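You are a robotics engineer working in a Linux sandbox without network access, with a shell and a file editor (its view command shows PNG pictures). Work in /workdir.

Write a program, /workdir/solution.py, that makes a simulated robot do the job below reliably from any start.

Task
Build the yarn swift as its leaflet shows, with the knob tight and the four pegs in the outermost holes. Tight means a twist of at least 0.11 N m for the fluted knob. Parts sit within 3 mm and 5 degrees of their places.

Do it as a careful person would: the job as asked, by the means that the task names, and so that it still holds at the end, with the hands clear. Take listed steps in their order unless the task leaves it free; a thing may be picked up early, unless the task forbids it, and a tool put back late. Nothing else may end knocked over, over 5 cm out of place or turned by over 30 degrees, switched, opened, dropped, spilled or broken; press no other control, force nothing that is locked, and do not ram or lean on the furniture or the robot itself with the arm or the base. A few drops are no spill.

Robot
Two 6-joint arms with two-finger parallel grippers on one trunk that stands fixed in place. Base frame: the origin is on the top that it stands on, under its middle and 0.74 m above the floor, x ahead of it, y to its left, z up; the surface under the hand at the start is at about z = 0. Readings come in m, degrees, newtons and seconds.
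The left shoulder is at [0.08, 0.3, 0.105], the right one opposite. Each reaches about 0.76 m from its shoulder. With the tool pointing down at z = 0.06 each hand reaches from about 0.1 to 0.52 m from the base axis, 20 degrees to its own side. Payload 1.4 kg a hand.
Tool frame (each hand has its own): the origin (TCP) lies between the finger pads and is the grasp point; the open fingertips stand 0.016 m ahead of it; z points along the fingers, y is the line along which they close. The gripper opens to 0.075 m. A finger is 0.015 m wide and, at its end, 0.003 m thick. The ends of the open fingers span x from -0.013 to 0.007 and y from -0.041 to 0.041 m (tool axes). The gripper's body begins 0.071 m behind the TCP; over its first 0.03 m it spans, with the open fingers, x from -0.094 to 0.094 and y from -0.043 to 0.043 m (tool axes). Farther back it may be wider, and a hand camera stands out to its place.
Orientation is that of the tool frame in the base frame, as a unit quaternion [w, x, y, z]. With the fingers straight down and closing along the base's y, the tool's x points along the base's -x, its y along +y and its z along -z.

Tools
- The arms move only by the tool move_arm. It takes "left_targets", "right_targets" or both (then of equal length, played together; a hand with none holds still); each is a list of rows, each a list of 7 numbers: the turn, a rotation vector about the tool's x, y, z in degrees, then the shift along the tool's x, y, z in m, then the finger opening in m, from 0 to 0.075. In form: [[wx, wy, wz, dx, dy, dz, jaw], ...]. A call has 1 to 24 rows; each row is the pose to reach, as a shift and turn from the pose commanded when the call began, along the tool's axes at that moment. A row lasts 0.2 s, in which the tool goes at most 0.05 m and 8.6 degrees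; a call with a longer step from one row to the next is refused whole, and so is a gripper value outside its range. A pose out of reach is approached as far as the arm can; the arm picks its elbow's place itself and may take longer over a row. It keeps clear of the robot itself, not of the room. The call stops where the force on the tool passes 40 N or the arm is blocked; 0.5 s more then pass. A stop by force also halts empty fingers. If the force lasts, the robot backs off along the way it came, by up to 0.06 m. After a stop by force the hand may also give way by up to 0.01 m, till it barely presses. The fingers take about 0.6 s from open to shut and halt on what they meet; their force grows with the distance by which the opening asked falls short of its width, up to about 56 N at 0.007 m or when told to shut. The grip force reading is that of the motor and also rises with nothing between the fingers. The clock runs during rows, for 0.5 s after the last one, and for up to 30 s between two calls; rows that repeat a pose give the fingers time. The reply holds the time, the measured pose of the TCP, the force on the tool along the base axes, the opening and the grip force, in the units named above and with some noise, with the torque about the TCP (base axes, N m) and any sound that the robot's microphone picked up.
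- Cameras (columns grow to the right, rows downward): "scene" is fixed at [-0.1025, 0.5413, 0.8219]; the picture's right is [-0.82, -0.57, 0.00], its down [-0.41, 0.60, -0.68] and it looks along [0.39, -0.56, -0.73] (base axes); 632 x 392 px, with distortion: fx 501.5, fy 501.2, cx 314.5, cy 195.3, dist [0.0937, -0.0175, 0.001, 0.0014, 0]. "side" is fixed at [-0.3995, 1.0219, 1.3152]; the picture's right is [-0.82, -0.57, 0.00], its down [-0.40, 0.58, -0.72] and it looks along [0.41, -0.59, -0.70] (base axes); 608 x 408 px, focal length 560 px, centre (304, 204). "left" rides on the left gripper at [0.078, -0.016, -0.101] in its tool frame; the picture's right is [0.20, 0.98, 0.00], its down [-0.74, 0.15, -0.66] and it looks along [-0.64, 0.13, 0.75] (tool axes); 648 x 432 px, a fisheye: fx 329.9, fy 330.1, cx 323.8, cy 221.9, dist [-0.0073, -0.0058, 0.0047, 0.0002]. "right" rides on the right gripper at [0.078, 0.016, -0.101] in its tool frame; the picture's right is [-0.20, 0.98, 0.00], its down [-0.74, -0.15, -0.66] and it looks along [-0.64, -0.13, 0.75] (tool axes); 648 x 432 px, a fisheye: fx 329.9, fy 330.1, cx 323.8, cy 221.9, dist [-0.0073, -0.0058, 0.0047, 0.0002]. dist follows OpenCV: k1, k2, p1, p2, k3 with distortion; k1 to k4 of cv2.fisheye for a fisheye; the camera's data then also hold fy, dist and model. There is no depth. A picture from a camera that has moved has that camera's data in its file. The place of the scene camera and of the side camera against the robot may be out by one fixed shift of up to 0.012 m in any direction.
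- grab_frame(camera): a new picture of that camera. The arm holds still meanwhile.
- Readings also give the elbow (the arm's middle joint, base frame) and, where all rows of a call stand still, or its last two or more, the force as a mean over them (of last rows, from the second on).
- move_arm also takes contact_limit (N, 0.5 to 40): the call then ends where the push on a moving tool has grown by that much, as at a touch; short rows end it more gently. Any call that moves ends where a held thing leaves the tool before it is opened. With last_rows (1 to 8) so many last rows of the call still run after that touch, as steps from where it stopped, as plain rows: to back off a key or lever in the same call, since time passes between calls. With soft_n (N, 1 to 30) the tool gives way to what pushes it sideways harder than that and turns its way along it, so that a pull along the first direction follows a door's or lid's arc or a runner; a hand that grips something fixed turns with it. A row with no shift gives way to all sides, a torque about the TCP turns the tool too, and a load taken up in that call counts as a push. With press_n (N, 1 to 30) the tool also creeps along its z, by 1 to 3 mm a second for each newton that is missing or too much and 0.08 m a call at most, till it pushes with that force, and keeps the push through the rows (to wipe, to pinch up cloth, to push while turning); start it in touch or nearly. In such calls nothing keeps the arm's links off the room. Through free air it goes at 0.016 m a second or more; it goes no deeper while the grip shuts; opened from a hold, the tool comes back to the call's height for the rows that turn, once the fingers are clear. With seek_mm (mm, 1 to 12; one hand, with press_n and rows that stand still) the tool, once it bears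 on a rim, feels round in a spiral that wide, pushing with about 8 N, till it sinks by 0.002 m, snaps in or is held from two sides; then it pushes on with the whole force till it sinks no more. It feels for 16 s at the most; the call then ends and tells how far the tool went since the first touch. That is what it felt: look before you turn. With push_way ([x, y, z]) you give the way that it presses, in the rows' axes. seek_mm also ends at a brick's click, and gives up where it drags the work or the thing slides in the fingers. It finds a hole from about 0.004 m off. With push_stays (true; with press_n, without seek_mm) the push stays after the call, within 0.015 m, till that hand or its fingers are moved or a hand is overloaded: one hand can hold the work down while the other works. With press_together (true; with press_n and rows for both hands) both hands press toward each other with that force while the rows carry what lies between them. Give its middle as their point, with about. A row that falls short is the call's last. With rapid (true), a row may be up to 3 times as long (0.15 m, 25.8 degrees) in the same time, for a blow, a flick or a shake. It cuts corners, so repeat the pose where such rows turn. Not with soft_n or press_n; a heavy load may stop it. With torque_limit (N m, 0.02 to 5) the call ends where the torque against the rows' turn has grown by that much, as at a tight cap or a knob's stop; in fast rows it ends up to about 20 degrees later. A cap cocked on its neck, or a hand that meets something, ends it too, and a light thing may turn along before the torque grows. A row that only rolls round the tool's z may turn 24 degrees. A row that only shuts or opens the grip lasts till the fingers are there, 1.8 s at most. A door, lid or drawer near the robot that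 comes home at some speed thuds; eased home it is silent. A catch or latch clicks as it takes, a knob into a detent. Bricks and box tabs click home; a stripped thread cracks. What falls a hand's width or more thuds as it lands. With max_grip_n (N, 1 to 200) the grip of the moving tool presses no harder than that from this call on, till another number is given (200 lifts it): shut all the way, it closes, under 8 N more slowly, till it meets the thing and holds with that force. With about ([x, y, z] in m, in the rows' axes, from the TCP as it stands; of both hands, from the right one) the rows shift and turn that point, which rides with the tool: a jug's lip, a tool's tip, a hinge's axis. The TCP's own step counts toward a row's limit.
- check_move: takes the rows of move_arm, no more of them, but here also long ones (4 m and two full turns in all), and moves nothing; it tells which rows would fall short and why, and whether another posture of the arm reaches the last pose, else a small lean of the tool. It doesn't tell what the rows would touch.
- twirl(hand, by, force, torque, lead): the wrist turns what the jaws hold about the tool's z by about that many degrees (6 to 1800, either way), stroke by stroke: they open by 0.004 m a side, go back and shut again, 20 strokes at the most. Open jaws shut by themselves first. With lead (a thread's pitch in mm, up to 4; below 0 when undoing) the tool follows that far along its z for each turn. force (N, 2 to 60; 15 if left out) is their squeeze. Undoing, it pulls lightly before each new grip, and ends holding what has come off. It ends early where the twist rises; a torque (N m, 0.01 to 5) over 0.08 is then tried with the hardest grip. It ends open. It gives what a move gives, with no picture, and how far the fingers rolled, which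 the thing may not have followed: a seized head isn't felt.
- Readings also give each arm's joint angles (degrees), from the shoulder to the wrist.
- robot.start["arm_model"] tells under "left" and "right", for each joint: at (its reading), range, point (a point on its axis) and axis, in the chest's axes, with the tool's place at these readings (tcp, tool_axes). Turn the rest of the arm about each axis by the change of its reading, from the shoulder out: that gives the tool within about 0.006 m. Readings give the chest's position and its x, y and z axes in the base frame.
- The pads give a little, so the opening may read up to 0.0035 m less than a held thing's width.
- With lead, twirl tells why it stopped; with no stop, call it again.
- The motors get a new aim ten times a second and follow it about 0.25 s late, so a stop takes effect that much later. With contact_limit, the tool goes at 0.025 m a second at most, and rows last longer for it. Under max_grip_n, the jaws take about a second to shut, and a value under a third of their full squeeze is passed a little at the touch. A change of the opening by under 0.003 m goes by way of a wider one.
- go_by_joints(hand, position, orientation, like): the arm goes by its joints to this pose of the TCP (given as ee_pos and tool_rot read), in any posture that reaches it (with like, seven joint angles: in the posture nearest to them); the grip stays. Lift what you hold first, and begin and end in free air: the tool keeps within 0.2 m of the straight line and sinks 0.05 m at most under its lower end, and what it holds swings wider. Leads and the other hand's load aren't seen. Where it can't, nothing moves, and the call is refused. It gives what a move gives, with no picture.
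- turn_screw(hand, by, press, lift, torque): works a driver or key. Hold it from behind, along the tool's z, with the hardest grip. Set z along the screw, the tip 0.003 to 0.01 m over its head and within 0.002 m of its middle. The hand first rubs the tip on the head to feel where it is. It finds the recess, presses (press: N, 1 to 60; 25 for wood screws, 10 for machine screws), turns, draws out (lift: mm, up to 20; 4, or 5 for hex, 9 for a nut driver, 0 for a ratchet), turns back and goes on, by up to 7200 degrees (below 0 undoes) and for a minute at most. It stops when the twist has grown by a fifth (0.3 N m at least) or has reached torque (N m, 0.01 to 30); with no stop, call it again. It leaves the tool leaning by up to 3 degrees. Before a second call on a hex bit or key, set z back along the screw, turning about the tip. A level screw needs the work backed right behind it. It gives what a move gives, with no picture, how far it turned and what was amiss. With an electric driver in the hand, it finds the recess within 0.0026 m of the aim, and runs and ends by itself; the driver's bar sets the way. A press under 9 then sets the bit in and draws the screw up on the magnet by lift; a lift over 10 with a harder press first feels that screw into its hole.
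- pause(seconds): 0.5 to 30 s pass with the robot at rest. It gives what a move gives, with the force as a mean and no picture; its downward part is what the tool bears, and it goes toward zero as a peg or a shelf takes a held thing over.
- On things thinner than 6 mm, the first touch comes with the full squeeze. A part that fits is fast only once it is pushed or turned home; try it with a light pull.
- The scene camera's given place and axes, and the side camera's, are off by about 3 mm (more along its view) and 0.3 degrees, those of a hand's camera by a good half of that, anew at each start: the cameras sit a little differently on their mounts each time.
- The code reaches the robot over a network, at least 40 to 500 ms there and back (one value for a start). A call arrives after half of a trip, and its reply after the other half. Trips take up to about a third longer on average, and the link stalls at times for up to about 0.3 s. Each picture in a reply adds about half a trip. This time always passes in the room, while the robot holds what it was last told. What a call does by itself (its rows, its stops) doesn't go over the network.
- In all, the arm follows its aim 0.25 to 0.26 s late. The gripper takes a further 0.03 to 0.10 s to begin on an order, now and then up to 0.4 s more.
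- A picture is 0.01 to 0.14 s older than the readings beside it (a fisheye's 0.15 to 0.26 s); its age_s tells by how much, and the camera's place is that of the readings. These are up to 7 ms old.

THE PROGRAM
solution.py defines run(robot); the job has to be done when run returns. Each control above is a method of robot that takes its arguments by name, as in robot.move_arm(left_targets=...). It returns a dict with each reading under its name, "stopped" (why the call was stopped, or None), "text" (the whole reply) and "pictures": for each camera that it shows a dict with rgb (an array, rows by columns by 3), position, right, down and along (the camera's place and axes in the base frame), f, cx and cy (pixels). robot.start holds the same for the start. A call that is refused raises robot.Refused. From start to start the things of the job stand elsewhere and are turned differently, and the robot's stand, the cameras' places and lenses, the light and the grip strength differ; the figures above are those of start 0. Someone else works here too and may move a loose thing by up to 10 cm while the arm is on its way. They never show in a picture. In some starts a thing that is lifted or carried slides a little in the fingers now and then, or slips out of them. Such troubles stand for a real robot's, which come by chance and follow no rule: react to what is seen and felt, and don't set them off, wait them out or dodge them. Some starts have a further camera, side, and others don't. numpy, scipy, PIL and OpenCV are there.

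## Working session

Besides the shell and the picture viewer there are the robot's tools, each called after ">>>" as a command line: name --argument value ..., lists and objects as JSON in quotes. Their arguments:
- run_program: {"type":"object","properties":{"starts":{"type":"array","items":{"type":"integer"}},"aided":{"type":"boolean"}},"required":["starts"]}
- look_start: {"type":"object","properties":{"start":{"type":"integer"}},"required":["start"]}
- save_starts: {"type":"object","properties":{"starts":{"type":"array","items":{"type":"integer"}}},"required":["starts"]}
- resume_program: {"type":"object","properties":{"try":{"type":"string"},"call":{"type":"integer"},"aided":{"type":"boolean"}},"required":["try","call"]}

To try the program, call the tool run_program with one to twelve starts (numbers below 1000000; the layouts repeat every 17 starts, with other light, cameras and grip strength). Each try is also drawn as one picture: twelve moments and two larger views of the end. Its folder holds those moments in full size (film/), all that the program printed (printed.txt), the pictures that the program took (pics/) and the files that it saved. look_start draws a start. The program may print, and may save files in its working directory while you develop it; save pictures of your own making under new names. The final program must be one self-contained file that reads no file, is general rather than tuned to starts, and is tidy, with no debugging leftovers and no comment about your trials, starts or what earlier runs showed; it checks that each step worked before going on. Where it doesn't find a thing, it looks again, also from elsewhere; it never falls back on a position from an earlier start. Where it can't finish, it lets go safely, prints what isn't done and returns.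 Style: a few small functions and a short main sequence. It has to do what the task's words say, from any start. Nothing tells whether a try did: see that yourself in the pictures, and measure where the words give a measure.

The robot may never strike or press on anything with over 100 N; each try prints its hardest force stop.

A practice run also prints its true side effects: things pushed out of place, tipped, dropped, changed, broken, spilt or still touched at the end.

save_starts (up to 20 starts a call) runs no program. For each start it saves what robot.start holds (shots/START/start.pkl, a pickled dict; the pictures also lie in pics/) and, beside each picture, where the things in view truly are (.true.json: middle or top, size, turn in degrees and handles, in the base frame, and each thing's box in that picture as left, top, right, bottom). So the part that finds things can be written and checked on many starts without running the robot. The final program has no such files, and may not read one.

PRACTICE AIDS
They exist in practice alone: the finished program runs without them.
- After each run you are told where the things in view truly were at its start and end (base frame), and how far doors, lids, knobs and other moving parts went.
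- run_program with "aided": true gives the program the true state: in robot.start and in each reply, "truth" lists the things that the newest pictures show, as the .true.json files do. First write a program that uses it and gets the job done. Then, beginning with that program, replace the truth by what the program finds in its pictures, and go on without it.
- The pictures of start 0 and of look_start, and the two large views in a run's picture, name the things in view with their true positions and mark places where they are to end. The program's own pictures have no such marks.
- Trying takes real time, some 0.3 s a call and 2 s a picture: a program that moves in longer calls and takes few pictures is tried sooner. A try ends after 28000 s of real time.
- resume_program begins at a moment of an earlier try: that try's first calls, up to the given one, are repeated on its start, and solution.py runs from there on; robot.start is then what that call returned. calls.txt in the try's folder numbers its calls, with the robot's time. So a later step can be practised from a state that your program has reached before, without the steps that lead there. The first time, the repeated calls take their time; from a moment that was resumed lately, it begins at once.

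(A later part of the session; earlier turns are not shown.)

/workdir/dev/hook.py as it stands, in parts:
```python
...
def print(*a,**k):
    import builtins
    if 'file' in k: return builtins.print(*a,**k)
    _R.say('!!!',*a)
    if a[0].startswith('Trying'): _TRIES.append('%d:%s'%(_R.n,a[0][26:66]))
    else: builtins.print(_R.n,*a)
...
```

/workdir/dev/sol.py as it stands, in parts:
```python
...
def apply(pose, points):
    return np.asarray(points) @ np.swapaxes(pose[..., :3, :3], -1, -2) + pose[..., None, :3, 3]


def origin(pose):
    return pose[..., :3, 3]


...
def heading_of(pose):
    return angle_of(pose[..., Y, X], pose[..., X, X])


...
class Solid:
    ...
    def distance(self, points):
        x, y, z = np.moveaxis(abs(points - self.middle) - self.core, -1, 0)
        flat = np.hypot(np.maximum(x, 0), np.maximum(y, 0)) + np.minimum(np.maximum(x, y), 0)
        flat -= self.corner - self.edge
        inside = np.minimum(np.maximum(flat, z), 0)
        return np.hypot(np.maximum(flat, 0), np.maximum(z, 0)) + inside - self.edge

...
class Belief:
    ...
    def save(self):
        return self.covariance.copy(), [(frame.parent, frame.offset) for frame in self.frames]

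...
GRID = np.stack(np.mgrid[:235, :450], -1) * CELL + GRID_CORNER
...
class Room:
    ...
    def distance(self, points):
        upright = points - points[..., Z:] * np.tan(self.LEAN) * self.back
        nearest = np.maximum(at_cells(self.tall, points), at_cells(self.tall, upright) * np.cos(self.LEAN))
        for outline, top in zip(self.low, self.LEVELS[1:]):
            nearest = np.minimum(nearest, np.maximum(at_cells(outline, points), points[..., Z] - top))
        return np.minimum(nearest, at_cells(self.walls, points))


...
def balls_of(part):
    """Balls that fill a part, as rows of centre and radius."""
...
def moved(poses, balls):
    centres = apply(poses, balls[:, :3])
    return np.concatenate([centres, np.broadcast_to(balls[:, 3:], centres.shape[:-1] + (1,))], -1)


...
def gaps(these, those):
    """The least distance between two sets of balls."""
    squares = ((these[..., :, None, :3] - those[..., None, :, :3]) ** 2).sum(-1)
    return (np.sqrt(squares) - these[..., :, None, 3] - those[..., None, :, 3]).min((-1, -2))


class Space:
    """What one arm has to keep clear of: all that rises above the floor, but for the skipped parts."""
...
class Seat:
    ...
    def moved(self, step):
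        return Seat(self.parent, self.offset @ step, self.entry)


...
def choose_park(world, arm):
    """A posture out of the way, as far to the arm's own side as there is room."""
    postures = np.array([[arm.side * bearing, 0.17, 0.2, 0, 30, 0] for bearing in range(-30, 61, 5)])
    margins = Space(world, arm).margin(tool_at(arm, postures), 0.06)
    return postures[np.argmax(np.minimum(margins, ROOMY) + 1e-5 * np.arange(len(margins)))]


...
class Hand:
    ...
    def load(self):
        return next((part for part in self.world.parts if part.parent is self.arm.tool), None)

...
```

```bash
cd /workdir/dev; cat src/60_motion.py src/70_job.py
```

```text
# ---------------------------------------------------------------- moving an arm

SLIDES = sorted(((depth, pitch) for depth in (0, 0.003, 0.006, 0.01, -0.004) for pitch in range(-16, 17, 4)),
                key=lambda slide: np.hypot(1000 * slide[0], slide[1]))
BOB = shift(z=np.array([0.003, 0.003, 0, 0]))


class Hand:
    """Moves one arm. Goals are true poses of the tool; the commands make up for its errors and its lag."""

    def __init__(self, robot, world, arm):
        self.robot, self.world, self.arm, self.partner = robot, world, arm, None
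        self.command, self.bias = arm.joints, np.zeros(6)
        self.jaw = self.width = 0.075
        self.view, self.traces, self.parked = None, [], False

    @property
    def pose(self):
        return self.arm.tool.pose

    @property
    def load(self):
        return next((part for part in self.world.parts if part.parent is self.arm.tool), None)

    def send(self, joints, **options):
        """One call with a row for each set of joint angles. Gives the reason if it ended early."""
        steps = inv(link_poses(self.command)[-1]) @ link_poses(joints)[-1]
        rows = [[*np.roll(to_twist(step), 3).tolist(), self.jaw] for step in steps]
        reply = self.robot.move_arm(**{self.arm.name + "_targets": rows}, **options)
        self.arm.note(self.arm.read_tool(reply))
        self.width, self.parked = reply[self.arm.name + "_gripper_width"], False
        stopped = reply["stopped"] or next((key for key in reply if "out of reach" in key), "")
        self.command = self.arm.joints if stopped else joints[-1]
        return stopped

    def aims(self, tools):
        joints = self.arm.readings_at(tools) + self.bias
        if np.isnan(joints).any():
            raise Trouble(f"a pose is out of the {self.arm.name} arm's reach")
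        return np.clip(joints, JOINT_LOW - 1, JOINT_HIGH + 1)

    def follow(self, tools, pace=1.0, **options):
        """Goes through poses that lie close together. Gives the reason if it ended early."""
        joints = np.vstack([self.command, self.aims(tools)])
        poses = link_poses(joints)[-1]
        steps = np.array([to_twist(step) for step in inv(poses[:-1]) @ poses[1:]])
        effort = np.maximum(norm(steps[:, :3], axis=1) / 0.035, norm(steps[:, 3:], axis=1) / 7) / pace
        gone = np.r_[0, np.cumsum(effort + 1e-9)]
        stops = np.r_[np.linspace(0, gone[-1], int(gone[-1]) + 2)[1:], gone[-1], gone[-1]]
        rows = np.stack([np.interp(stops, gone, angles) for angles in joints.T], 1)
        for call in np.array_split(rows, (len(rows) + 23) // 24):
            if stopped := self.send(call, **options):
                return stopped

    def pass_by(self, postures, pace=1.0):
        corners = np.vstack([posture_of(self.arm, self.pose), postures])
        if stopped := self.follow(tool_at(self.arm, between(corners, 20)), pace):
            raise Trouble(f"the {self.arm.name} arm was stopped ({stopped})")

    def glide(self, goal, pace=0.4):
        self.pass_by(posture_of(self.arm, goal), pace)

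    def settle(self, goal, tolerance, tip=(0, 0, 0)):
        """Goes straight to a pose and works off the lag till the tip, a point that rides with the tool, is there.
        Small bobs free the joints of their friction."""
        self.glide(goal)
        for k in range(6):
            if norm((apply(self.pose, [tip]) - apply(goal, [tip])) * [1, 1, 0.5]) < tolerance:
                break
            lag = np.clip(self.arm.readings_at(goal) - self.arm.joints, -1.5, 1.5) * (k > 0)
            self.bias = np.clip(self.bias + lag - 0.6 * np.clip(lag, -0.3, 0.3), -3, 3)
            if stopped := self.send(self.aims(BOB @ goal)):
                raise Trouble(f"the {self.arm.name} arm was stopped ({stopped})")

    def rise(self, height):
        """Goes straight up by this much, or as far as the arm reaches."""
        tools = shift(z=np.linspace(0, height, 20)) @ self.pose
        joints = self.arm.readings_at(tools)
        reached = np.cumprod(((joints > JOINT_LOW - 1) & (joints < JOINT_HIGH + 1)).all(1)) > 0
        if reached.any():
            self.follow(tools[reached], 0.4)

    def has_room_at(self, tool):
        load = self.load and moved(tool @ self.load.offset, balls_of(self.load))
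        return Space(self.world, self.arm, [self.load]).margin(tool[None], self.width, load)[0] > 0.01

    def pass_to(self, goal, jaw=None):
        """Goes to a pose by a free path."""
        part = self.load
        if part is None:
            self.jaw, self.bias = self.jaw if jaw is None else jaw, np.zeros(6)
        path = plan_path(Space(self.world, self.arm, [part]), self.pose, goal, self.width if part else self.jaw,
                         part and moved(part.offset, balls_of(part)))
        if path is None:
            raise Trouble(f"the {self.arm.name} arm finds no free path")
        corners, margin = path
        self.pass_by(corners, (0.6 if part else 1) * margin / ROOMY)

    def park(self):
        if not self.parked:
            self.arm.park = choose_park(self.world, self.arm)
            self.pass_to(tool_at(self.arm, self.arm.park))
            self.parked = True

    def travel(self, goal, jaw=None):
        """Goes to a pose, after the other hand has made way."""
        self.partner.park()
        self.pass_to(goal, jaw)

    def set_jaw(self, jaw):
        self.jaw = jaw
        self.send(np.tile(self.command, (3, 1)))

    def snap(self):
        picture = self.robot.grab_frame(camera=self.arm.name)["pictures"][self.arm.name]
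        self.view = View(self.arm, picture, self.width, self.view and self.view.table)
        return self.view

    def look(self):
        """Takes in a new picture. The part in the hand may have slid; a peg is light and does so only on the way."""
        world, before, view = self.world, self.view, self.snap()
        if part := self.load:
            part.jostle(spread(0.05, 0.03, 0.05, 0.05, 0.15, 0.05))
            if part.kind != "peg" or norm(origin(view.read_tool - before.read_tool)) > 0.02:
                slides = [shift(*-depth * self.pose[Z, :3]) @ turn(Y, pitch) for depth, pitch in SLIDES]
                world.second_guess(part, view, slides, spread(1.5, 0.3, 1.5, 0.7, 2, 0.7),
                                   0.3 if part.kind == "peg" else 0.15)
        self.traces = digest(world.belief, view, world.known(), world.known())

    def saw(self, part, least=0.45):
        """Whether the last picture showed the part where it is thought to be, as far as it was in view."""
        return part not in doubtful(self.traces, least)


# ---------------------------------------------------------------- looking for the parts

HOME = np.array([0, 0.17, 0.21, 0, 20, 0])
SURVEY = np.array([[-5, 0.17, 0.21, -15, 20, 0], [-30, 0.17, 0.168, 15, 3, 0], [-55, 0.17, 0.21, 15, 20, 0],
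                   [-80, 0.17, 0.168, -15, 3, 0], [0, 0.17, 0.168, 15, 3, 0], [0, 0.17, 0.21, 45, 20, 0]])


def mirrored(arm, postures):
    return postures * [arm.side, 1, 1, arm.side, 1, arm.side]


def survey(world, hands):
    """Draws both hands up and in, looks over the table with each, and finds the parts and the walls."""
    for hand in hands.values():
        bearing, distance = posture_of(hand.arm, hand.pose)[:2]
        hand.jaw = 0.0
        hand.pass_by([[bearing, distance - 0.04, 0.19, 0, 20, 0], HOME + [bearing, 0, 0, 0, 0, 0], HOME])
    views = []
    for hand in hands.values():
        for posture in mirrored(hand.arm, SURVEY):
            hand.pass_by(posture)
            views.append(hand.snap())
        hand.pass_by(HOME)
    missing = [part for part in world.parts[:7] if not world.find(part, views)]
    for part in missing:
        world.map_room(views)
        search(hand, part, views, origin(world.foot.pose))
    world.tell_arms_apart(views)
    world.map_room(views)


def search(hand, part, views, place):
    """Takes further pictures, first of this place and then all around, till the part is found.
    A hand that carries something begins with steps up and aside."""
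    both = sorted([hand, hand.partner], key=lambda each: norm(origin(each.arm.stand) - place))
    for hand in [hand] if hand.load else both:
        bearing, distance = posture_of(hand.arm, shift(*place))[:2]
        near = [[bearing + aside, np.clip(distance - 0.1, 0.17, 0.36), 0.17, 0, 12, 0] for aside in (0, 25, -25)]
        around = [[bearing, 0.25, 0.2, 0, 20, 0] for bearing in (0, -35, 35, -70, 70)]
        steps = list(shift(*ring(0.06, 6, 0.06)[[0, 3, 1, 4, 2, 5]].T) @ hand.pose) if hand.load else []
        for tool in filter(hand.has_room_at, steps + list(tool_at(hand.arm, near + around))):
            hand.travel(tool)
            hand.look()
            views.append(hand.view)
            if hand.world.find(part, views):
                return
    raise Trouble(f"the {part.kind} is not to be found")


def expect_play(world, base, tilt=0.1):
    """Allows for what a thing on the table may have moved since the last look. The arms on the bolt may
    have spun, and lie level unless they are pressed."""
    base.loosen(spread(2, 2, 0, 0, 0, 1))
    for bar, height, spin in ((world.lower, STACK["lower arm"], 2), (world.upper, 0, 1)):
        if base is world.foot and bar.rides_on(base):
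            level = shift(z=height) @ turn(Z, heading_of(bar.offset))
            bar.reset(bar.parent, level, spread(0.2, 0.2, 0.1, tilt, tilt, spin))


def catch_up(hand, base):
    """If the last picture does not show a thing on the table as it was, finds out where it is now."""
    world, riders = hand.world, [trace for trace in hand.traces if trace.part.rides_on(base)]
    lost = share(riders) < 0.75 and not hand.saw(base, 0.75 if "arm" in base.kind else 0.45)
    lost = lost and not world.find(base, [hand.view])
    cross = base is world.foot and world.lower.rides_on(base)
    if lost:
        search(hand, base, [hand.view], origin(base.pose))
    if cross and not (hand.saw(world.lower) and hand.saw(world.upper)):
        spins = turn(Z, sorted(range(-180, 180, 6), key=abs))
        world.second_guess(world.lower, hand.view, spins, spread(0.3, 0.3, 0.1, 0.5, 0.5, 3))
    if lost:
        raise Trouble(f"the {base.kind} had to be looked for")


def check_hold(hand):
    if (load := hand.load) and not (HANDLING[load.kind].fits(hand.width) and hand.saw(load)):
        raise Trouble(f"the {load.kind} does not lie well in the hand")


def watch(hand, part):
    """Looks at a part that should lie still, and at the part in the hand. Gives up the step if one is astray."""
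    base, before = hand.world.base_of(part), part.pose
    expect_play(hand.world, base)
    hand.look()
    catch_up(hand, base)
    change = to_twist(inv(before) @ part.pose)
    if norm(change[:3]) > 0.02 or abs(change[5]) > 6 and part.kind.endswith("arm"):
        raise Trouble(f"the {part.kind} is not where it was")
    check_hold(hand)


# ---------------------------------------------------------------- taking and putting

def grasp(hand, part, grip, handling):
    hand.travel(shift(z=handling.lift) @ part.pose @ grip, handling.opening)
    for height, tolerance in ((0.025, 0.003), (0, 0.001)):
        watch(hand, part)
        hand.settle(shift(z=height) @ part.pose @ grip, tolerance)
    hand.set_jaw(0.0)
    if not handling.fits(hand.width):
        raise Trouble(f"the grip on the {part.kind} is {1000 * hand.width:.0f} mm wide")


def release(hand, opening, rise):
    """Takes the strain off the arm, opens the fingers and goes up."""
    hand.glide(hand.pose)
    hand.bias = np.zeros(6)
    hand.set_jaw(opening)
    hand.rise(rise)


def pick(hand, part, grip):
    world, handling, tool = hand.world, HANDLING[part.kind], hand.arm.tool
    grasp(hand, part, grip, handling)
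    raised = shift(z=handling.lift) @ part.pose @ grip
    part.attach(tool)
    part.jostle(spread(0.7, 2, 0.5, 1, 1, 2))
    part.loosen(spread(rz=15 * (part is world.knob)))
    world.belief.observe(tool, part, grip, spread(0, 0.3, 0, 0.5 * (part.kind != "peg"), 0, 0.5 * (handling is BAR)))
    hand.settle(raised, 0.004)
    hand.look()
    check_hold(hand)


def tool_above(part, seat, height):
    """The pose of the tool that holds a part this high above a seat."""
    return shift(z=height) @ seat.pose @ inv(part.offset)


def offset_from(seat, part):
    return origin(inv(seat.pose) @ part.pose)


def align(hand, part, seat, tolerance):
    """Looks and corrects, till the part is just above the entry of its seat."""
    for k in range(5):
        watch(hand, seat.parent)
        miss = norm(offset_from(seat, part)[:2])
        above = 0.006 if miss < 0.01 else 0.012
        hand.settle(tool_above(part, seat, seat.entry + above), tolerance, origin(part.offset))
        if k and miss < 0.001 + 2 * tolerance:
            return
    raise Trouble(f"the {part.kind} does not come in line with its place")


def lower_to(hand, goal, seat, tilt=0.1):
    """Lowers the part in the hand, and sees how high above its seat it has stayed."""
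    hand.glide(goal, 0.25)
    expect_play(hand.world, hand.world.base_of(seat.parent), tilt)
    hand.look()
    check_hold(hand)
    return offset_from(seat, hand.load)[Z]


def wiggle(seed):
    """Small shifts and rocking turns about a point in a part, which swell and fade."""
    time = np.linspace(0, 2 * np.pi, 25)
    phases = np.random.default_rng(seed).uniform(0, 2 * np.pi, (5, 1))
    x, y, yaw, roll, pitch = np.sin(np.outer([2.3, 1.7, 2.5, 1, 1.3], time) + phases) * np.sin(time / 2) ** 0.4
    rocking = turn(Z, 3 * yaw) @ turn(X, 3 * roll) @ turn(Y, 3 * pitch)
    return shift(0.006 * x, 0.006 * y, 0.015) @ rocking @ shift(z=-0.015)


def slide_down(hand, part, seat):
    """Lowers a part stroke by stroke. Where it catches, the hand wiggles it."""
    height, catches = offset_from(seat, part)[Z], 0
    while catches < 9:
        before, aim = height, height - 0.014 if height > 0.017 else -0.003
        height = lower_to(hand, tool_above(part, seat, aim), seat)
        if aim < 0 and height < 0.0035:
            return
        if height > before - 0.004:
            hand.follow(tool_above(part, seat.moved(wiggle(catches)), max(height - 0.008, -0.003)), 0.3)
            height, catches = offset_from(seat, part)[Z], catches + 1
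    raise Trouble(f"the {part.kind} does not go down")


def plug_in(hand, peg, seat):
    """Sets a peg in its hole. If it stands on the rim instead, the touch shows how far off the aim was."""
    aim = seat
    for _ in range(3):
        align(hand, peg, aim, 0.0005)
        if (lower_to(hand, tool_above(peg, aim, 0.006), seat, tilt=2) < 0.011
                and lower_to(hand, shift(z=-0.008) @ hand.pose, seat, tilt=2) < 0.0055):
            return
        hand.world.belief.observe(peg, seat.parent, seat.offset @ shift(z=seat.entry), spread(z=0.5))
        aim = aim.moved(shift(*np.clip(-0.6 * offset_from(seat, peg)[:2], -0.002, 0.002)))
        hand.rise(0.025)
    raise Trouble("the peg does not find its hole")


def put(hand, part, seat):
    hand.travel(tool_above(part, seat, seat.hover))
    if seat.parent is hand.world.table:
        hand.glide(tool_above(part, seat, -0.003), 0.2)
    elif part.kind == "peg":
        plug_in(hand, part, seat)
    else:
        align(hand, part, seat, 0.001)
        slide_down(hand, part, seat)
    release(hand, HANDLING[part.kind].opening, seat.hover)
    check_seat(hand, part, seat)


def check_seat(hand, part, seat):
    """Sees that a part which was let go sits in its place."""
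    world, on_table = hand.world, seat.parent is hand.world.table
    part.reset(seat.parent, seat.offset, world.LYING if on_table else spread(0.5, 0.5, 3, 1.5, 1.5, 3))
    expect_play(world, world.base_of(part))
    hand.look()
    miss = to_twist(inv(seat.offset) @ part.offset)
    if not hand.saw(part, 0.3) or miss[Z] > 0.003 or norm(miss[3:5]) > 6:
        raise Trouble(f"the {part.kind} does not sit in its place")
    if not on_table:
        world.belief.observe(part, seat.parent, seat.offset, spread(0.3, 0.3, 0.3, 1, 1))


def recover(hand, part, top):
    """After a failed step the hand rises to this height; if it has lost the part, it looks for it."""
    handling = HANDLING[part.kind]
    held = hand.load is part and handling.fits(hand.width)
    lost = not held and (hand.load is part or hand.jaw == 0 and hand.width < 0.002 and part.kind != "peg")
    if lost:
        part.reset(None, part.pose, spread())
    if not held:
        hand.set_jaw(handling.opening)
    if top > origin(hand.pose)[Z]:
        hand.rise(top - origin(hand.pose)[Z])
    expect_play(hand.world, hand.world.foot)
    if lost:
        search(hand, part, [], origin(part.pose))


def bring(world, hands, part, goals):
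    """Takes a part to one of these seats, by way of a stopover if need be; with no seats, puts it down."""
    failures = in_this_grip = 0
    for _ in range(20):
        arm, grip, seat, spin = plan_move(world, part, goals if in_this_grip < 3 else [], failures)
        hand, taking = hands[arm], part.parent is not arm.tool
        start = seat_of(part) if taking else seat.moved(spin)
        top = origin(start.pose @ grip)[Z] + start.hover + 0.01
        try:
            if taking:
                pick(hand, part, grip)
            else:
                put(hand, part, start)
                if seat in goals or not goals:
                    return
        except Trouble as trouble:
            print(f"Trying again, because {trouble}.")
            failures, in_this_grip = failures + 1, in_this_grip + 1
            recover(hand, part, top)
        in_this_grip *= hand.load is part
        if failures > 8:
            break
    raise Trouble(f"the {part.kind} could not be put in its place")


def drag(world, hands, part, end):
    """Slides a thing along the table to a pose. The hand bears most of the weight of the heavy foot."""
    margin, arm, handling, grip = plan_drag(world, part, end)
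    if margin < 0:
        raise Trouble(f"there is no room to slide the {part.kind}")
    hand, relief = hands[arm], 0.018 if part is world.foot else 0.004
    try:
        grasp(hand, part, grip, handling)
        hand.follow(shift(z=relief) @ slides(part.pose, end[None])[:, 0] @ grip, 0.2)
        part.reset(world.table, laid_flat(hand.pose @ inv(grip)), world.LYING)
    finally:
        release(hand, handling.opening, handling.lift)
    watch(hand, part)


# ---------------------------------------------------------------- the steps of the leaflet

def make_room(world, hands):
    """Pulls out an arm that is hard to lift, and moves the foot if it is cramped. Gives the foot's site."""
    for bar in (world.lower, world.upper):
        if bar.parent is world.table and ease_of_lifting(world, bar, bar.pose[None]) < FEASIBLE:
            drag(world, hands, bar, choose_pull(world, bar))
    site = choose_site(world)
    if not stands_at(world, site):
        if world.lower.rides_on(world.foot):
            drag(world, hands, world.foot, site)
        else:
            bring(world, hands, world.foot, [table_seat(world, site)])
    return site


def stack(world, hands, part):
    site = world.foot.pose if part is world.spacer else make_room(world, hands)
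    bring(world, hands, part, [bolt_seat(world, part, heading_of(site))])


PITCH, KNOB_SEATED, KNOB_OPENING = 0.00125, 0.0775, 0.058
WRIST_GIVE, FIRM_TWIST = 5.7, 0.4  # degrees for each N m, and N m


def plan_stroke(world):
    """The arm, the grip and the headings of the longest roomy stroke that turns the knob clockwise."""
    headings, best = np.arange(360, -360, -5), (0,)
    for arm in world.arms:
        space = Space(world, arm, [world.foot], floor=0.07)
        for tilt in (5, 10, 0, 15, 20, 25):
            grip = shift(z=0.1) @ turn(Y, -tilt) @ DOWN
            tools = shift(*origin(world.foot.pose)) @ turn(Z, headings) @ grip
            margins = np.minimum(space.margin(tools, 0.06), space.margin(shift(z=0.03) @ tools, 0.06))
            for degrees in (180, 120, 60):
                windows = np.lib.stride_tricks.sliding_window_view(margins, degrees // 5 + 1).min(1)
                score = min(windows.max(), 0.012) * (1 + degrees / 180)
                if score > best[0]:
                    best = score, arm, grip, headings[np.argmax(windows):][:degrees // 5 + 1]
    if best[0] < FEASIBLE:
        raise Trouble("no hand can turn the knob")
    return best[1:]


def turn_knob(hand, grip, headings):
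    """One stroke and back. Gives the twist at its end, as told by the lag of the soft wrist."""
    knob = hand.world.knob

    def tools(headings):
        return shift(*origin(knob.pose)[:2]) @ turn(Z, headings) @ grip

    def heading():
        return headings[0] + 20 - (headings[0] + 20 - heading_of(hand.pose @ inv(grip))) % 360

    watch(hand, knob)
    hand.settle(tools(headings[0]), 0.0015)
    hand.set_jaw(0.0)
    if not HANDLING["knob"].fits(hand.width):
        raise Trouble("the knob is not in the hand")
    begin = heading()
    if hand.follow(tools(headings), 0.8, torque_limit=0.2):
        hand.follow(tools([heading() - 5]), 0.3)
    twist, turned = (hand.command - hand.bias - hand.arm.joints)[5] / WRIST_GIVE, heading() - begin
    knob.offset = knob.offset @ turn(Z, turned) @ shift(z=PITCH * turned / 360)
    knob.loosen(spread(0.1, 0.1, 0.5, 0, 0, 10))
    hand.set_jaw(KNOB_OPENING)
    if twist < FIRM_TWIST:
        hand.follow(tools(np.r_[heading(), headings[headings > heading()][::-1]]))
    return twist


def tighten_knob(world, hands):
    """Turns the knob down stroke by stroke, till it sits on the washer and takes a firm twist."""
    for _ in range(4):
        if not world.knob.rides_on(world.foot):
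            stack(world, hands, world.knob)
        arm, grip, headings = plan_stroke(world)
        hand = hands[arm]
        try:
            hand.travel(shift(*origin(world.knob.pose)[:2], 0.03) @ turn(Z, headings[0]) @ grip, KNOB_OPENING)
            for _ in range(3000 // (headings[0] - headings[-1])):
                if turn_knob(hand, grip, headings) >= FIRM_TWIST:
                    hand.rise(0.03)
                    watch(hand, world.knob)
                    if origin(world.knob.offset)[Z] > KNOB_SEATED + 0.003:
                        raise Trouble("the knob sticks before it is down")
                    return
        except Trouble as trouble:
            print(f"Trying again, because {trouble}.")
            recover(hand, world.knob, 0.13)
    raise Trouble("the knob does not get tight")


def set_pegs(world, hands):
    """Fills the outermost holes, sharing out the pegs so that the moves are roomy."""
    for _ in pegs_to_do(world)[0]:
        make_room(world, hands)
        pegs, holes = pegs_to_do(world)
        direct, _ = rate_pegs(world, pegs, holes)
        rows, columns = linear_sum_assignment(unease(np.maximum(direct, 0)))
        k = np.argmax(direct[rows, columns])
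        bring(world, hands, pegs[rows[k]], [holes[columns[k]]])
    if pegs_to_do(world)[0]:
        raise Trouble("a peg is not in its hole")


def put_down(world, hands):
    for hand in hands.values():
        if hand.load:
            bring(world, hands, hand.load, [])


def attempt(world, hands, step):
    """Does a step. If it fails and no part is lost, it is begun anew with empty hands."""
    for tries_left in (2, 1, 0):
        try:
            return step(world, hands)
        except Trouble as trouble:
            if not tries_left or len(world.known()) < len(world.parts):
                raise
            print(f"Beginning the step anew, because {trouble}.")
            put_down(world, hands)


def let_go(world, hands):
    """Puts down what a hand still holds and takes both hands away."""
    for action in [lambda: put_down(world, hands)] + [hand.park for hand in hands.values()]:
        try:
            action()
        except (Trouble, hands[world.arms[0]].robot.Refused) as trouble:
            print(f"The hands are not clear, because {trouble}.")


STEPS = {"finding the parts": survey,
         "the spacer": lambda world, hands: stack(world, hands, world.spacer),
         "the lower arm": lambda world, hands: stack(world, hands, world.lower),
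         "the upper arm": lambda world, hands: stack(world, hands, world.upper),
         "the washer": lambda world, hands: stack(world, hands, world.washer),
         "the knob": tighten_knob,
         "the pegs": set_pegs}


def run(robot):
    world, left_to_do = World(robot.start), list(STEPS)
    hands = {arm: Hand(robot, world, arm) for arm in world.arms}
    left, right = hands.values()
    left.partner, right.partner = right, left
    try:
        while left_to_do:
            attempt(world, hands, STEPS[left_to_do[0]])
            del left_to_do[0]
        print("The yarn swift is built.")
    except (Trouble, robot.Refused) as trouble:
        print(f"Stopped, because {trouble}. Not done: {', '.join(left_to_do)}.")
    let_go(world, hands)
```

```bash
cd /workdir/dev; cat hook.py t_l5.py t_dry.py build.py
```

```text
# ================================================================ development hook
import pickle as _pickle, time as _time, traceback as _tb, inspect as _inspect
_KIND={'swift foot':'foot','thick spacer':'spacer','nylon washer':'washer','lower swift arm':'lower arm','upper swift arm':'upper arm','swift peg':'peg','fluted knob':'knob','peg block':'block'}
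_MID={'foot':0.045,'spacer':0.011,'washer':0.004,'lower arm':0.01,'upper arm':0.01,'peg':0.0627,'knob':0.013,'block':0.012}
class _Rec:
    def __init__(s,robot):
        s.robot,s.start,s.Refused,s.log,s.n,s.last,s.truth=robot,robot.start,robot.Refused,[],0,robot.start,None
        s.f=open('trace.txt','w')
    def _do(s,name,kw):
        r=getattr(s.robot,name)(**kw); s.n+=1
        s.log.append((name,kw,{k:({c:{a:b for a,b in p.items() if a!='rgb'} for c,p in v.items()} if k=='pictures' else v) for k,v in r.items()}))
        if name=='move_arm': s.last=r
        else: s.truth=r.get('truth')
        return r
    def move_arm(s,**kw): return s._do('move_arm',kw)
    def grab_frame(s,**kw): return s._do('grab_frame',kw)
    def say(s,*a): print('%3d %5.0f'%(s.n,s.last.get('time_s',0)),*a,file=s.f,flush=True)
_v=lambda x,k=1000,f='%.1f':'['+' '.join(f%(k*a) for a in np.ravel(x))+']'
def _where(): return '>'.join([f.function for f in _inspect.stack(0)[2:9] if f.function in('survey','search','pick','align','slide_down','plug_in','check_seat','recover','turn_knob','park','travel','settle','set_jaw','rise')][::-1])
_send,_look,_run,_pick,_put,_find,_recover=Hand.send,Hand.look,run,pick,put,World.find,recover
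def _send2(h,joints,**o):
    r=_send(h,joints,**o); R=h.robot; n=h.arm.name; L=R.last
    extra=[l for l in L['text'].split('\n') if any(w in l for w in ('leant','sound','heard','reach','thud','click','crack'))]
    R.say(n[0],_where(),len(joints),'tcp',_v(origin(h.pose)),'lag',_v(joints[-1]-h.arm.joints,1),'miss',_v(origin(link_poses(h.arm.joints)[-1])-origin(link_poses(joints[-1]-h.bias)[-1])),'w %.1f'%(1000*h.width),*(['tq',_v(L[n+'_wrist_torque'],1,'%.2f')] if 'knob' in _where() else []),r or '',*extra)
    return r
def _errors(h,parts):
    out=[]
    for p in parts:
        c=apply(p.pose,[[0,0,_MID[p.kind]]])[0]; T=[t for t in h.robot.truth or [] if _KIND.get(t['name'])==p.kind]
        if T:
            t=min(T,key=lambda t:norm(c-t['centre'])); out.append('%s err %s tilt %.1f/%s'%(p.kind,_v(c-t['centre']),np.degrees(np.arccos(min(1,p.pose[2,2]))),t.get('tilt'))+(' yaw %.1f'%(wrap(2*(heading_of(p.pose)-t['yaw']))/2) if 'arm' in p.kind else ''))
    return out
def _look2(h):
    W=h.world; W.debug=None; _look(h); T=h.traces
    sh=' '.join('%s%s%d/%d'%(p.kind[:3],'*' if p is h.load else '',100*share(of_part(T,p)),support(of_part(T,p))[1]) for p in W.parts if of_part(T,p))
    P=[p for p in dict.fromkeys(_FOCUS) if p.rides_on(W.table) and p is not W.table]
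    ex=[]
    if h.load:
        ex=['guess %d %.2f'%W.debug if W.debug else '','inhand',_v(origin(h.load.offset))]
        if _SEAT: ex+=['off',_v(origin(h.load.pose)-origin(_SEAT[0].pose))]
    h.robot.say('  LOOK',_where(),sh,*ex,*_errors(h,P))
_FOCUS=[];_SEAT=[];_TRIES=[]
def _pick2(hand,part,grip):
    _FOCUS[:]=[part]; _SEAT[:]=[]
    hand.robot.say('=== PICK',part.kind,hand.arm.name,_v(origin(part.pose)),'posture',_v(posture_of(hand.arm,part.pose@grip),1,'%.2f')); return _pick(hand,part,grip)
def _put2(hand,part,seat):
    _FOCUS[:]=[part,seat.parent]; _SEAT[:]=[seat]
    hand.robot.say('=== PUT',part.kind,hand.arm.name,_v(origin(seat.pose)),'posture',_v(posture_of(hand.arm,seat.pose@inv(part.offset)),1,'%.2f')); return _put(hand,part,seat)
_turn_knob=turn_knob
def turn_knob(hand,*a):
    world=hand.world; _FOCUS[:]=[world.knob,world.foot,world.lower]; r=_turn_knob(hand,*a); _R.say('  TWIST %.2f knob z %.1f'%(r,1000*origin(world.knob.offset)[2])); return r
def _find2(W,part,views):
    r=_find(W,part,views); _R.say('  FIND',part.kind,r,len(views),_v(W.debug,1,'%.2f'),_v(origin(part.pose))); return r
Hand.send,Hand.look,pick,put,World.find=_send2,_look2,_pick2,_put2,_find2
def print(*a,**k):
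    import builtins
    if 'file' in k: return builtins.print(*a,**k)
    _R.say('!!!',*a)
    if a[0].startswith('Trying'): _TRIES.append('%d:%s'%(_R.n,a[0][26:66]))
    else: builtins.print(_R.n,*a)
def run(robot):
    global _R
    _R=_Rec(robot); t0=_time.time()
    try: _run(_R)
    except Exception: print(_tb.format_exc()[-900:])
    st={k:({c:dict(p) for c,p in v.items()} if k=='pictures' else v) for k,v in robot.start.items()}
    _pickle.dump((st,_R.log),open('log.pkl','wb'))
    print('retries %d'%len(_TRIES),*_TRIES[:3],'calls',_R.n,'sim %.0f'%_R.last.get('time_s',0),'real %.0f'%(_time.time()-t0))
from off import *
import sol
W=pickle.load(open(f'/tmp/w5.pkl','rb')); bar=W.lower
for a in W.arms: a.park=choose_park(W,a); print(origin(a.base.pose))
print(origin(bar.pose),heading_of(bar.pose))
for yaw in (-10,-5,0,5,10):
  print('yaw',yaw)
  for x in (0,0.02,0.04,0.06,0.09):
    ends=bar.pose@shift(x,np.array([0.04,0,-0.02,-0.03,-0.04,-0.05]))@turn(Z,yaw)
    r=room_for(W,bar,slides(bar.pose,ends)[2:]).min(0); h=room_for(W,bar,shift(z=0.035)@ends); e=ease_of_lifting(W,bar,ends); d=[plan_drag(W,bar,q)[0] for q in ends]
    print(x,'  '.join('%3d %3d %3d %3d |'%tuple(1000*np.array(t)) for t in zip(r,d,h,e)))
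"""kinematic dry run: no pictures, perfect execution. usage: t_dry.py "layouts" [seed: the foot or a part gets moved]"""
import sys; sys.path.insert(0,'/workdir/dev')
from off import *
import sol, inspect
class Mock:
    class Refused(Exception): pass
    def __init__(s,W): s.W=W; s.cmd={}; s.calls=0; s.rows=0; s.start=None; s.width=0.03
    def move_arm(s,left_targets=None,right_targets=None,**kw):
        n='left' if left_targets else 'right'; rows=left_targets or right_targets; assert len(rows)<=24
        P=[np.eye(4)]+[from_twist(np.roll(r[:6],3)) for r in rows]
        for a,b in zip(P,P[1:]):
            t=to_twist(inv(a)@b); assert norm(t[:3])<=0.05 and norm(t[3:])<=8.6,t
        T=s.cmd[n]=s.cmd[n]@P[-1]; s.calls+=1; s.rows+=len(rows); q=Rotation.from_matrix(T[:3,:3]).as_quat()
        return {n+'_ee_pos':origin(T),n+'_tool_rot':[q[3],*q[:3]],n+'_gripper_width':rows[-1][6] or s.width,'stopped':None}
ORIG={k:getattr(sol,k) for k in ('plan_path','grasp','drag','choose_site','put','watch','turn_knob')}
def shove(W,part,rng):
    for _ in range(300):
        d=rng.uniform(0.03,0.1); a=rng.uniform(0,6.28); pose=shift(d*np.cos(a),d*np.sin(a))@laid_flat(part.pose)@turn(Z,rng.uniform(-30,30))
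        reach=min(norm(origin(pose)[:2]-origin(x.stand)[:2]) for x in W.arms)
        if room_for(W,part,pose[None])[0]>0.005 and 0.13<reach<0.5: part.offset=pose; return '%s shoved %d'%(part.kind,1000*d)
def dry(W,seed=None):
    R=Mock(W); hands={}
    for a in W.arms:
        a.park=np.array([0,0.17,0.2,0,30,0]); a.note(a.stand@link_poses(a.readings_at(tool_at(a,HOME)))[-1]); R.cmd[a.name]=a.latest; hands[a]=Hand(R,W,a)
    sol.Hand.look=lambda self:None; l,r=hands.values(); l.partner,r.partner=r,l
    log=[]; rng=np.random.default_rng(seed); event=[None if seed is None else rng.choice(['spacer','lower arm','upper arm','upper arm','washer','knob','peg'])]
    def pp(space,start,goal,jaw,load=None):
        t=time.time(); r=ORIG['plan_path'](space,start,goal,jaw,load)
        if r is None: log.append('NOPATH(%.0fs)'%(time.time()-t))
        elif r[1]<0.02 and not any(f.function=='has_path' for f in inspect.stack(0)): log.append('%s%d'%('L' if load is not None else 'e',1000*r[1]))
        return r
    def gr(hand,part,grip,h): R.width=h.width-0.0005; log.append(hand.arm.name[0].upper()+':'+part.kind[:3]); return ORIG['grasp'](hand,part,grip,h)
    def dr(W,hands,part,end):
        t=to_twist(inv(part.pose)@end); log.append('DRAG[%d %d %d m%d]'%(1000*t[0],1000*t[1],t[5],1000*plan_drag(W,part,end)[0])); return ORIG['drag'](W,hands,part,end)
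    def cs(W):
        t=time.time(); s=ORIG['choose_site'](W); log.append('|%.2f/%d%s'%(*W.debug,'' if stands_at(W,s) else ' mv%d'%(1000*norm(origin(s-W.foot.pose))))); return s
    def put(hand,part,seat):
        if part.kind==event[0] and seat.parent.rides_on(W.foot):
            event[0]=None; hand.travel(tool_above(part,seat,seat.hover)); raise Trouble(shove(W,W.foot,rng))
        return ORIG['put'](hand,part,seat)
    def tk(hand,grip,h):
        W.knob.offset=shift(z=KNOB_SEATED); log.append('stroke%d'%(h[0]-h[-1])); return 1
    sol.plan_path,sol.grasp,sol.drag,sol.choose_site,sol.put,sol.turn_knob=pp,gr,dr,cs,put,tk
    sol.print=lambda t:log.append('<'+t.split('because ')[-1]+'>'); t0=time.time(); ok=True
    try:
        for name in list(STEPS)[1:]: attempt(W,hands,STEPS[name])
    except Trouble as e: log.append('FAILED '+str(e)); ok=False
    let_go(W,hands)
    return ok,' '.join(log)+' calls %d t %.0f'%(R.calls,time.time()-t0)
if __name__=='__main__':
    for s in eval(sys.argv[1]):
        print(s,dry(pickle.load(open(f'/tmp/w{s}.pkl','rb')),100*int(sys.argv[2])+s if len(sys.argv)>2 else None)[1],flush=True)
import glob,sys
src=''.join(open(f).read() for f in sorted(glob.glob('/workdir/dev/src/*.py')))
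open('/workdir/dev/sol.py','w').write(src)
if len(sys.argv)>1:
    extra=''.join(open(f if f[0]=='/' else '/workdir/dev/'+f).read() for f in sys.argv[1:] if f!='clean')
    open('/workdir/solution.py','w').write(src+extra)
print(len(src.split('\n')),'lines')
```

```bash
cd /workdir/dev; export OMP_NUM_THREADS=1 OPENBLAS_NUM_THREADS=1; python build.py; cat off.py; ls /tmp/w*.pkl | head -20; cat > t_l5b.py <<'EOF'
from off import *
import sol
W=pickle.load(open(f'/tmp/w5.pkl','rb')); bar=W.lower
for a in W.arms: a.park=choose_park(W,a); print(origin(a.base.pose), heading_of(a.base.pose))
print(origin(bar.pose),heading_of(bar.pose))
S=Space(W,W.arms[0],[bar],floor=0.003)
b=moved(bar.pose,balls_of(bar))
print('room',(W.room.distance(b[:,:3])-b[:,3]).min())
for seen,solid,lo,hi in S.solids:
    print(np.round(lo,3),np.round(hi,3),'%.3f'%(solid.distance(apply(seen,b[:,:3]))-b[:,3]).min())
print('other',gaps(b,S.other))
for p in W.parts: print(p.kind,np.round(origin(p.pose),3),round(heading_of(p.pose)))
EOF
python t_l5b.py; python t_l5.py
```

```text
1902 lines
import sys,glob,pickle,json,time
sys.path.insert(0,'/workdir/dev')
import numpy as np, cv2
from sol import *
from vis import save,grid,crop
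from PIL import Image
np.set_printoptions(precision=4,suppress=True,linewidth=200)
KIND={'swift foot':'foot','thick spacer':'spacer','nylon washer':'washer','lower swift arm':'lower arm','upper swift arm':'upper arm','swift peg':'peg','fluted knob':'knob','peg block':'block'}
def survey_log(s):
    run=glob.glob(f'/workdir/runs/01[78]_start{s}')[0]
    L=pickle.load(open(run+'/log.pkl','rb'))
    start=pickle.load(open(f'/workdir/shots/{s%17}/start.pkl','rb'))
    pics=[(e[1],e[2]['pictures'][e[1]]) for e in L if e[0]!='move' and e[1]!='scene']
    T=[]
    for e in L:
        for t in e[2].get('truth') or []:
            if not any(t['name']==o['name'] and np.hypot(*(np.array(t['centre'])-o['centre'])[:2])<0.005 for o in T): T.append(t)
    return start,pics,T
def true_pose(t):
    k=KIND.get(t['name'])
    return shift(*t['centre'][:2],t['foot_top_z'][0])@turn(Z,t['yaw']+(90 if k=='block' else 0))
def draw(view,rgb,traces,k=2):
    im=cv2.resize(rgb,None,fx=k,fy=k,interpolation=cv2.INTER_CUBIC)
    im[cv2.resize(view.clear,None,fx=k,fy=k)<0.5]//=2
    for t in traces:
        for u,a,f in zip(t.pixels,t.agrees(),t.found):
            cv2.circle(im,tuple(int(v) for v in np.round(((u+0.5)*k-0.5)*8)),8 if k>1 else 5,(0,255,0) if a else (255,255,0) if f else (255,0,0),-1,cv2.LINE_AA,3)
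    return im
/tmp/w0.pkl
/tmp/w1.pkl
/tmp/w10.pkl
/tmp/w11.pkl
/tmp/w12.pkl
/tmp/w13.pkl
/tmp/w14.pkl
/tmp/w15.pkl
/tmp/w16.pkl
/tmp/w2.pkl
/tmp/w3.pkl
/tmp/w4.pkl
/tmp/w5.pkl
/tmp/w6.pkl
/tmp/w7.pkl
/tmp/w8.pkl
/tmp/w9.pkl
[0.0466 0.3018 0.1002] 0.09815094548008002
[ 0.0537 -0.3023  0.1026] -0.06720344430488975
[0.1379 0.2393 0.    ] 44.64923945897108
room -0.02438760105520487
[-0.06 -0.06  0.  ] [0.06  0.06  0.045] 0.017
[-0.03 -0.03  0.  ] [0.03 0.03 1.  ] 0.047
[0.009 0.192 0.034] [0.084 0.412 0.06 ] 0.014
[-0.023  0.232  0.   ] [0.117 0.372 0.1  ] 0.022
[-0.008  0.247  0.   ] [0.102 0.357 0.15 ] 0.037
[ 0.016 -0.412  0.034] [ 0.091 -0.192  0.06 ] 0.271
[-0.016 -0.372  0.   ] [ 0.124 -0.232  0.1  ] 0.314
[-0.001 -0.357  0.   ] [ 0.109 -0.247  0.15 ] 0.329
[ 0.179 -0.11  -0.   ] [0.341 0.052 0.026] 0.180
[ 0.255 -0.034  0.026] [ 0.265 -0.024  0.09 ] 0.255
[ 0.335 -0.425 -0.   ] [ 0.638 -0.062  0.02 ] 0.531
[0.101 0.029 0.   ] [0.254 0.212 0.024] 0.056
[ 0.39  -0.116 -0.   ] [ 0.438 -0.068  0.022] 0.389
[ 0.463 -0.141  0.   ] [ 0.5   -0.103  0.008] 0.463
[ 0.343 -0.244  0.007] [ 0.384 -0.203  0.026] 0.453
[ 0.352 -0.235 -0.   ] [ 0.374 -0.213  0.007] 0.461
[0.126 0.055 0.024] [0.149 0.077 0.116] 0.099
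[0.13  0.059 0.009] [0.144 0.073 0.024] 0.101
[0.123 0.052 0.116] [0.152 0.081 0.134] 0.142
[0.153 0.091 0.024] [0.175 0.114 0.116] 0.092
[0.157 0.096 0.009] [0.171 0.109 0.024] 0.094
[0.15  0.088 0.116] [0.179 0.117 0.134] 0.137
[0.179 0.128 0.024] [0.202 0.15  0.116] 0.085
[0.184 0.132 0.009] [0.197 0.145 0.024] 0.087
[0.176 0.124 0.116] [0.206 0.153 0.134] 0.132
[0.206 0.164 0.024] [0.229 0.186 0.116] 0.078
[0.211 0.168 0.009] [0.224 0.182 0.024] 0.080
[0.203 0.16  0.116] [0.232 0.189 0.134] 0.127
other 0.34516330889336216
foot [ 0.26  -0.029  0.   ] -1
lower arm [0.138 0.239 0.   ] 45
upper arm [ 0.487 -0.244 -0.   ] 51
block [0.177 0.121 0.   ] 54
spacer [ 0.414 -0.092 -0.   ] 0
washer [ 0.482 -0.122  0.   ] 0
knob [ 0.363 -0.224 -0.   ] 8
peg [0.137 0.066 0.009] 54
peg [0.164 0.102 0.009] 54
peg [0.191 0.139 0.009] 54
peg [0.217 0.175 0.009] 54
[0.0466 0.3018 0.1002]
[ 0.0537 -0.3023  0.1026]
[0.1379 0.2393 0.    ] 44.64923945897108
yaw -10
0 -29 -29 -24 -14 |  -29 -29 -17 -18 |  -24 -24  -2  -2 |  -21 -21   7   3 |  -21 -21   1   0 |  -18 -18  -5  -6 |
0.02 -29 -29 -26 -15 |  -27 -27 -20 -14 |  -24 -24  -5  -5 |  -24 -24   3   3 |  -21 -21   1   0 |  -18 -18 -14 -14 |
0.04 -29 -29 -30 -30 |  -26 -26 -20 -19 |  -26 -26  -8  -8 |  -24 -24   0   0 |  -21 -21  -4  -4 |  -21 -21 -18 -18 |
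0.06 -26 -26 -33 -29 |  -26 -26 -20 -16 |  -26 -26 -10 -10 |  -24 -24  -2  -2 |  -21 -21   1   0 |  -18 -18 -14 -14 |
0.09 -29 -29 -37 -36 |  -29 -29 -21 -20 |  -26 -26 -15 -15 |  -24 -24  -8  -8 |  -21 -21   0   0 |  -18 -19  -5  -6 |
yaw -5
0 -29 -29 -20 -20 |  -29 -29 -21 -15 |  -29 -29  -1  -1 |  -26 -26   8   5 |  -24 -24   2   2 |  -21 -21  -3  -4 |
0.02 -27 -27 -22 -22 |  -29 -29 -24 -17 |  -27 -27  -1  -1 |  -26 -26   9   9 |  -24 -24  15   7 |  -24 -24   9   5 |
0.04 -26 -26 -23 -18 |  -27 -27 -24 -20 |  -26 -26  -4  -4 |  -26 -26   6   6 |  -26 -26  15  15 |  -24 -24   4   3 |
0.06 -26 -26 -25 -17 |  -29 -29 -24 -16 |  -29 -29  -4  -4 |  -26 -26   4   4 |  -26 -26  15  15 |  -21 -21   4   3 |
0.09 -26 -26 -27 -19 |  -29 -29 -24 -20 |  -27 -27  -5  -6 |  -26 -26   4   4 |  -24 -24  12  12 |  -21 -21   9   9 |
yaw 0
0 -24 -24 -20 -20 |  -24 -24 -24 -18 |  -29 -29 -18 -18 |  -26 -26  -5  -6 |  -29 -29  -7  -4 |  -26 -26  -9  -6 |
0.02 -24 -24 -20 -16 |  -26 -26 -24 -19 |  -26 -26 -18 -18 |  -26 -26  -5  -6 |  -27 -27   4   3 |  -26 -26   8   8 |
0.04 -24 -24 -20 -19 |  -26 -26 -24 -20 |  -29 -29 -18 -14 |  -26 -26  -5  -6 |  -26 -26   4   3 |  -26 -26  12   8 |
0.06 -24 -24 -20 -14 |  -26 -26 -24 -14 |  -26 -26 -18 -16 |  -26 -26  -5  -6 |  -29 -29   4   4 |  -26 -26  12   7 |
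0.09 -22 -22 -20 -20 |  -26 -26 -24 -17 |  -27 -27 -21 -17 |  -29 -29  -5  -6 |  -27 -27   1   0 |  -26 -26  12   7 |
yaw 5
0 -21 -21 -20 -19 |  -29 -29 -18 -17 |  -24 -24 -24 -19 |  -29 -29 -24 -16 |  -29 -29 -18 -17 |  -26 -26  -9  -6 |
0.02 -21 -21 -20 -16 |  -27 -27 -18 -18 |  -24 -24 -24 -14 |  -29 -29 -24 -18 |  -26 -26 -18 -14 |  -27 -27  -5  -6 |
0.04 -21 -21 -20 -20 |  -26 -26 -18 -14 |  -26 -26 -24 -20 |  -27 -27 -24 -20 |  -29 -29 -14 -14 |  -26 -26  -1  -1 |
0.06 -21 -21 -20 -17 |  -29 -29 -21 -15 |  -26 -26 -24 -16 |  -29 -29 -24 -15 |  -27 -27 -14 -14 |  -26 -26  -1  -1 |
0.09 -21 -21 -20 -20 |  -29 -29 -25 -16 |  -29 -29 -24 -14 |  -27 -27 -21 -18 |  -29 -29  -5  -6 |  -26 -26   1   0 |
yaw 10
0 -15 -15 -20 -20 |  -24 -24  -2   0 |  -29 -29 -18 -17 |  -29 -29 -24 -15 |  -24 -24 -24 -17 |  -29 -29 -24 -18 |
0.02 -15 -15 -20 -15 |  -22 -22  -1  -1 |  -27 -27 -18 -15 |  -29 -29 -24 -20 |  -26 -26 -24 -19 |  -26 -26 -21 -15 |
0.04 -15 -15 -20 -17 |  -26 -26  -5  -6 |  -29 -29 -24 -17 |  -26 -26 -24 -13 |  -29 -29 -24 -16 |  -29 -29 -21 -20 |
0.06 -15 -15 -20 -17 |  -26 -26  -5  -6 |  -29 -29 -24 -15 |  -26 -26 -24 -20 |  -26 -26 -24 -18 |  -26 -26 -18 -18 |
0.09 -15 -15 -14 -14 |  -26 -26 -15 -14 |  -29 -29 -24 -20 |  -26 -26 -24 -17 |  -29 -29 -21 -17 |  -29 -29  -5  -6 |
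```

```bash
cd /workdir/dev; export OMP_NUM_THREADS=1 OPENBLAS_NUM_THREADS=1; cat > t_rm.py <<'EOF'
from off import *
import sol
ims=[]
for s in eval(sys.argv[1]):
    W=pickle.load(open(f'/tmp/w{s}.pkl','rb')); R=W.room
    im=np.full(GRID.shape[:2]+(3,),230,np.uint8)
    im[R.walls<0]=(120,120,120); im[R.tall<0]=(60,60,200); im[R.low[0]<0]=(240,160,40); im[R.low[1]<0]=(220,40,40)
    for p in W.parts:
        for so in p.solids:
            pts=apply(inv(p.pose),np.dstack([GRID,0*GRID[...,0]]))*[1,1,0]+so.middle*[0,0,1]
            d=so.distance(pts); im[(d<0)&(d>-0.005)]=(0,140,0)
    im=im[::-1,::-1][20:,70:-70]; ims.append(cv2.resize(im,None,fx=2,fy=2,interpolation=cv2.INTER_NEAREST))
Image.fromarray(np.vstack([np.hstack(ims[k:k+2]) for k in range(0,len(ims),2)])).save('/tmp/s.png')
EOF
python t_rm.py "[5,16,6,12]"; ls /workdir/shots/5/pics
```

```text
000_left.json
000_left.png
000_left.true.json
000_right.json
000_right.png
000_right.true.json
000_scene.json
000_scene.png
000_scene.true.json
000_side.json
000_side.png
000_side.true.json
```

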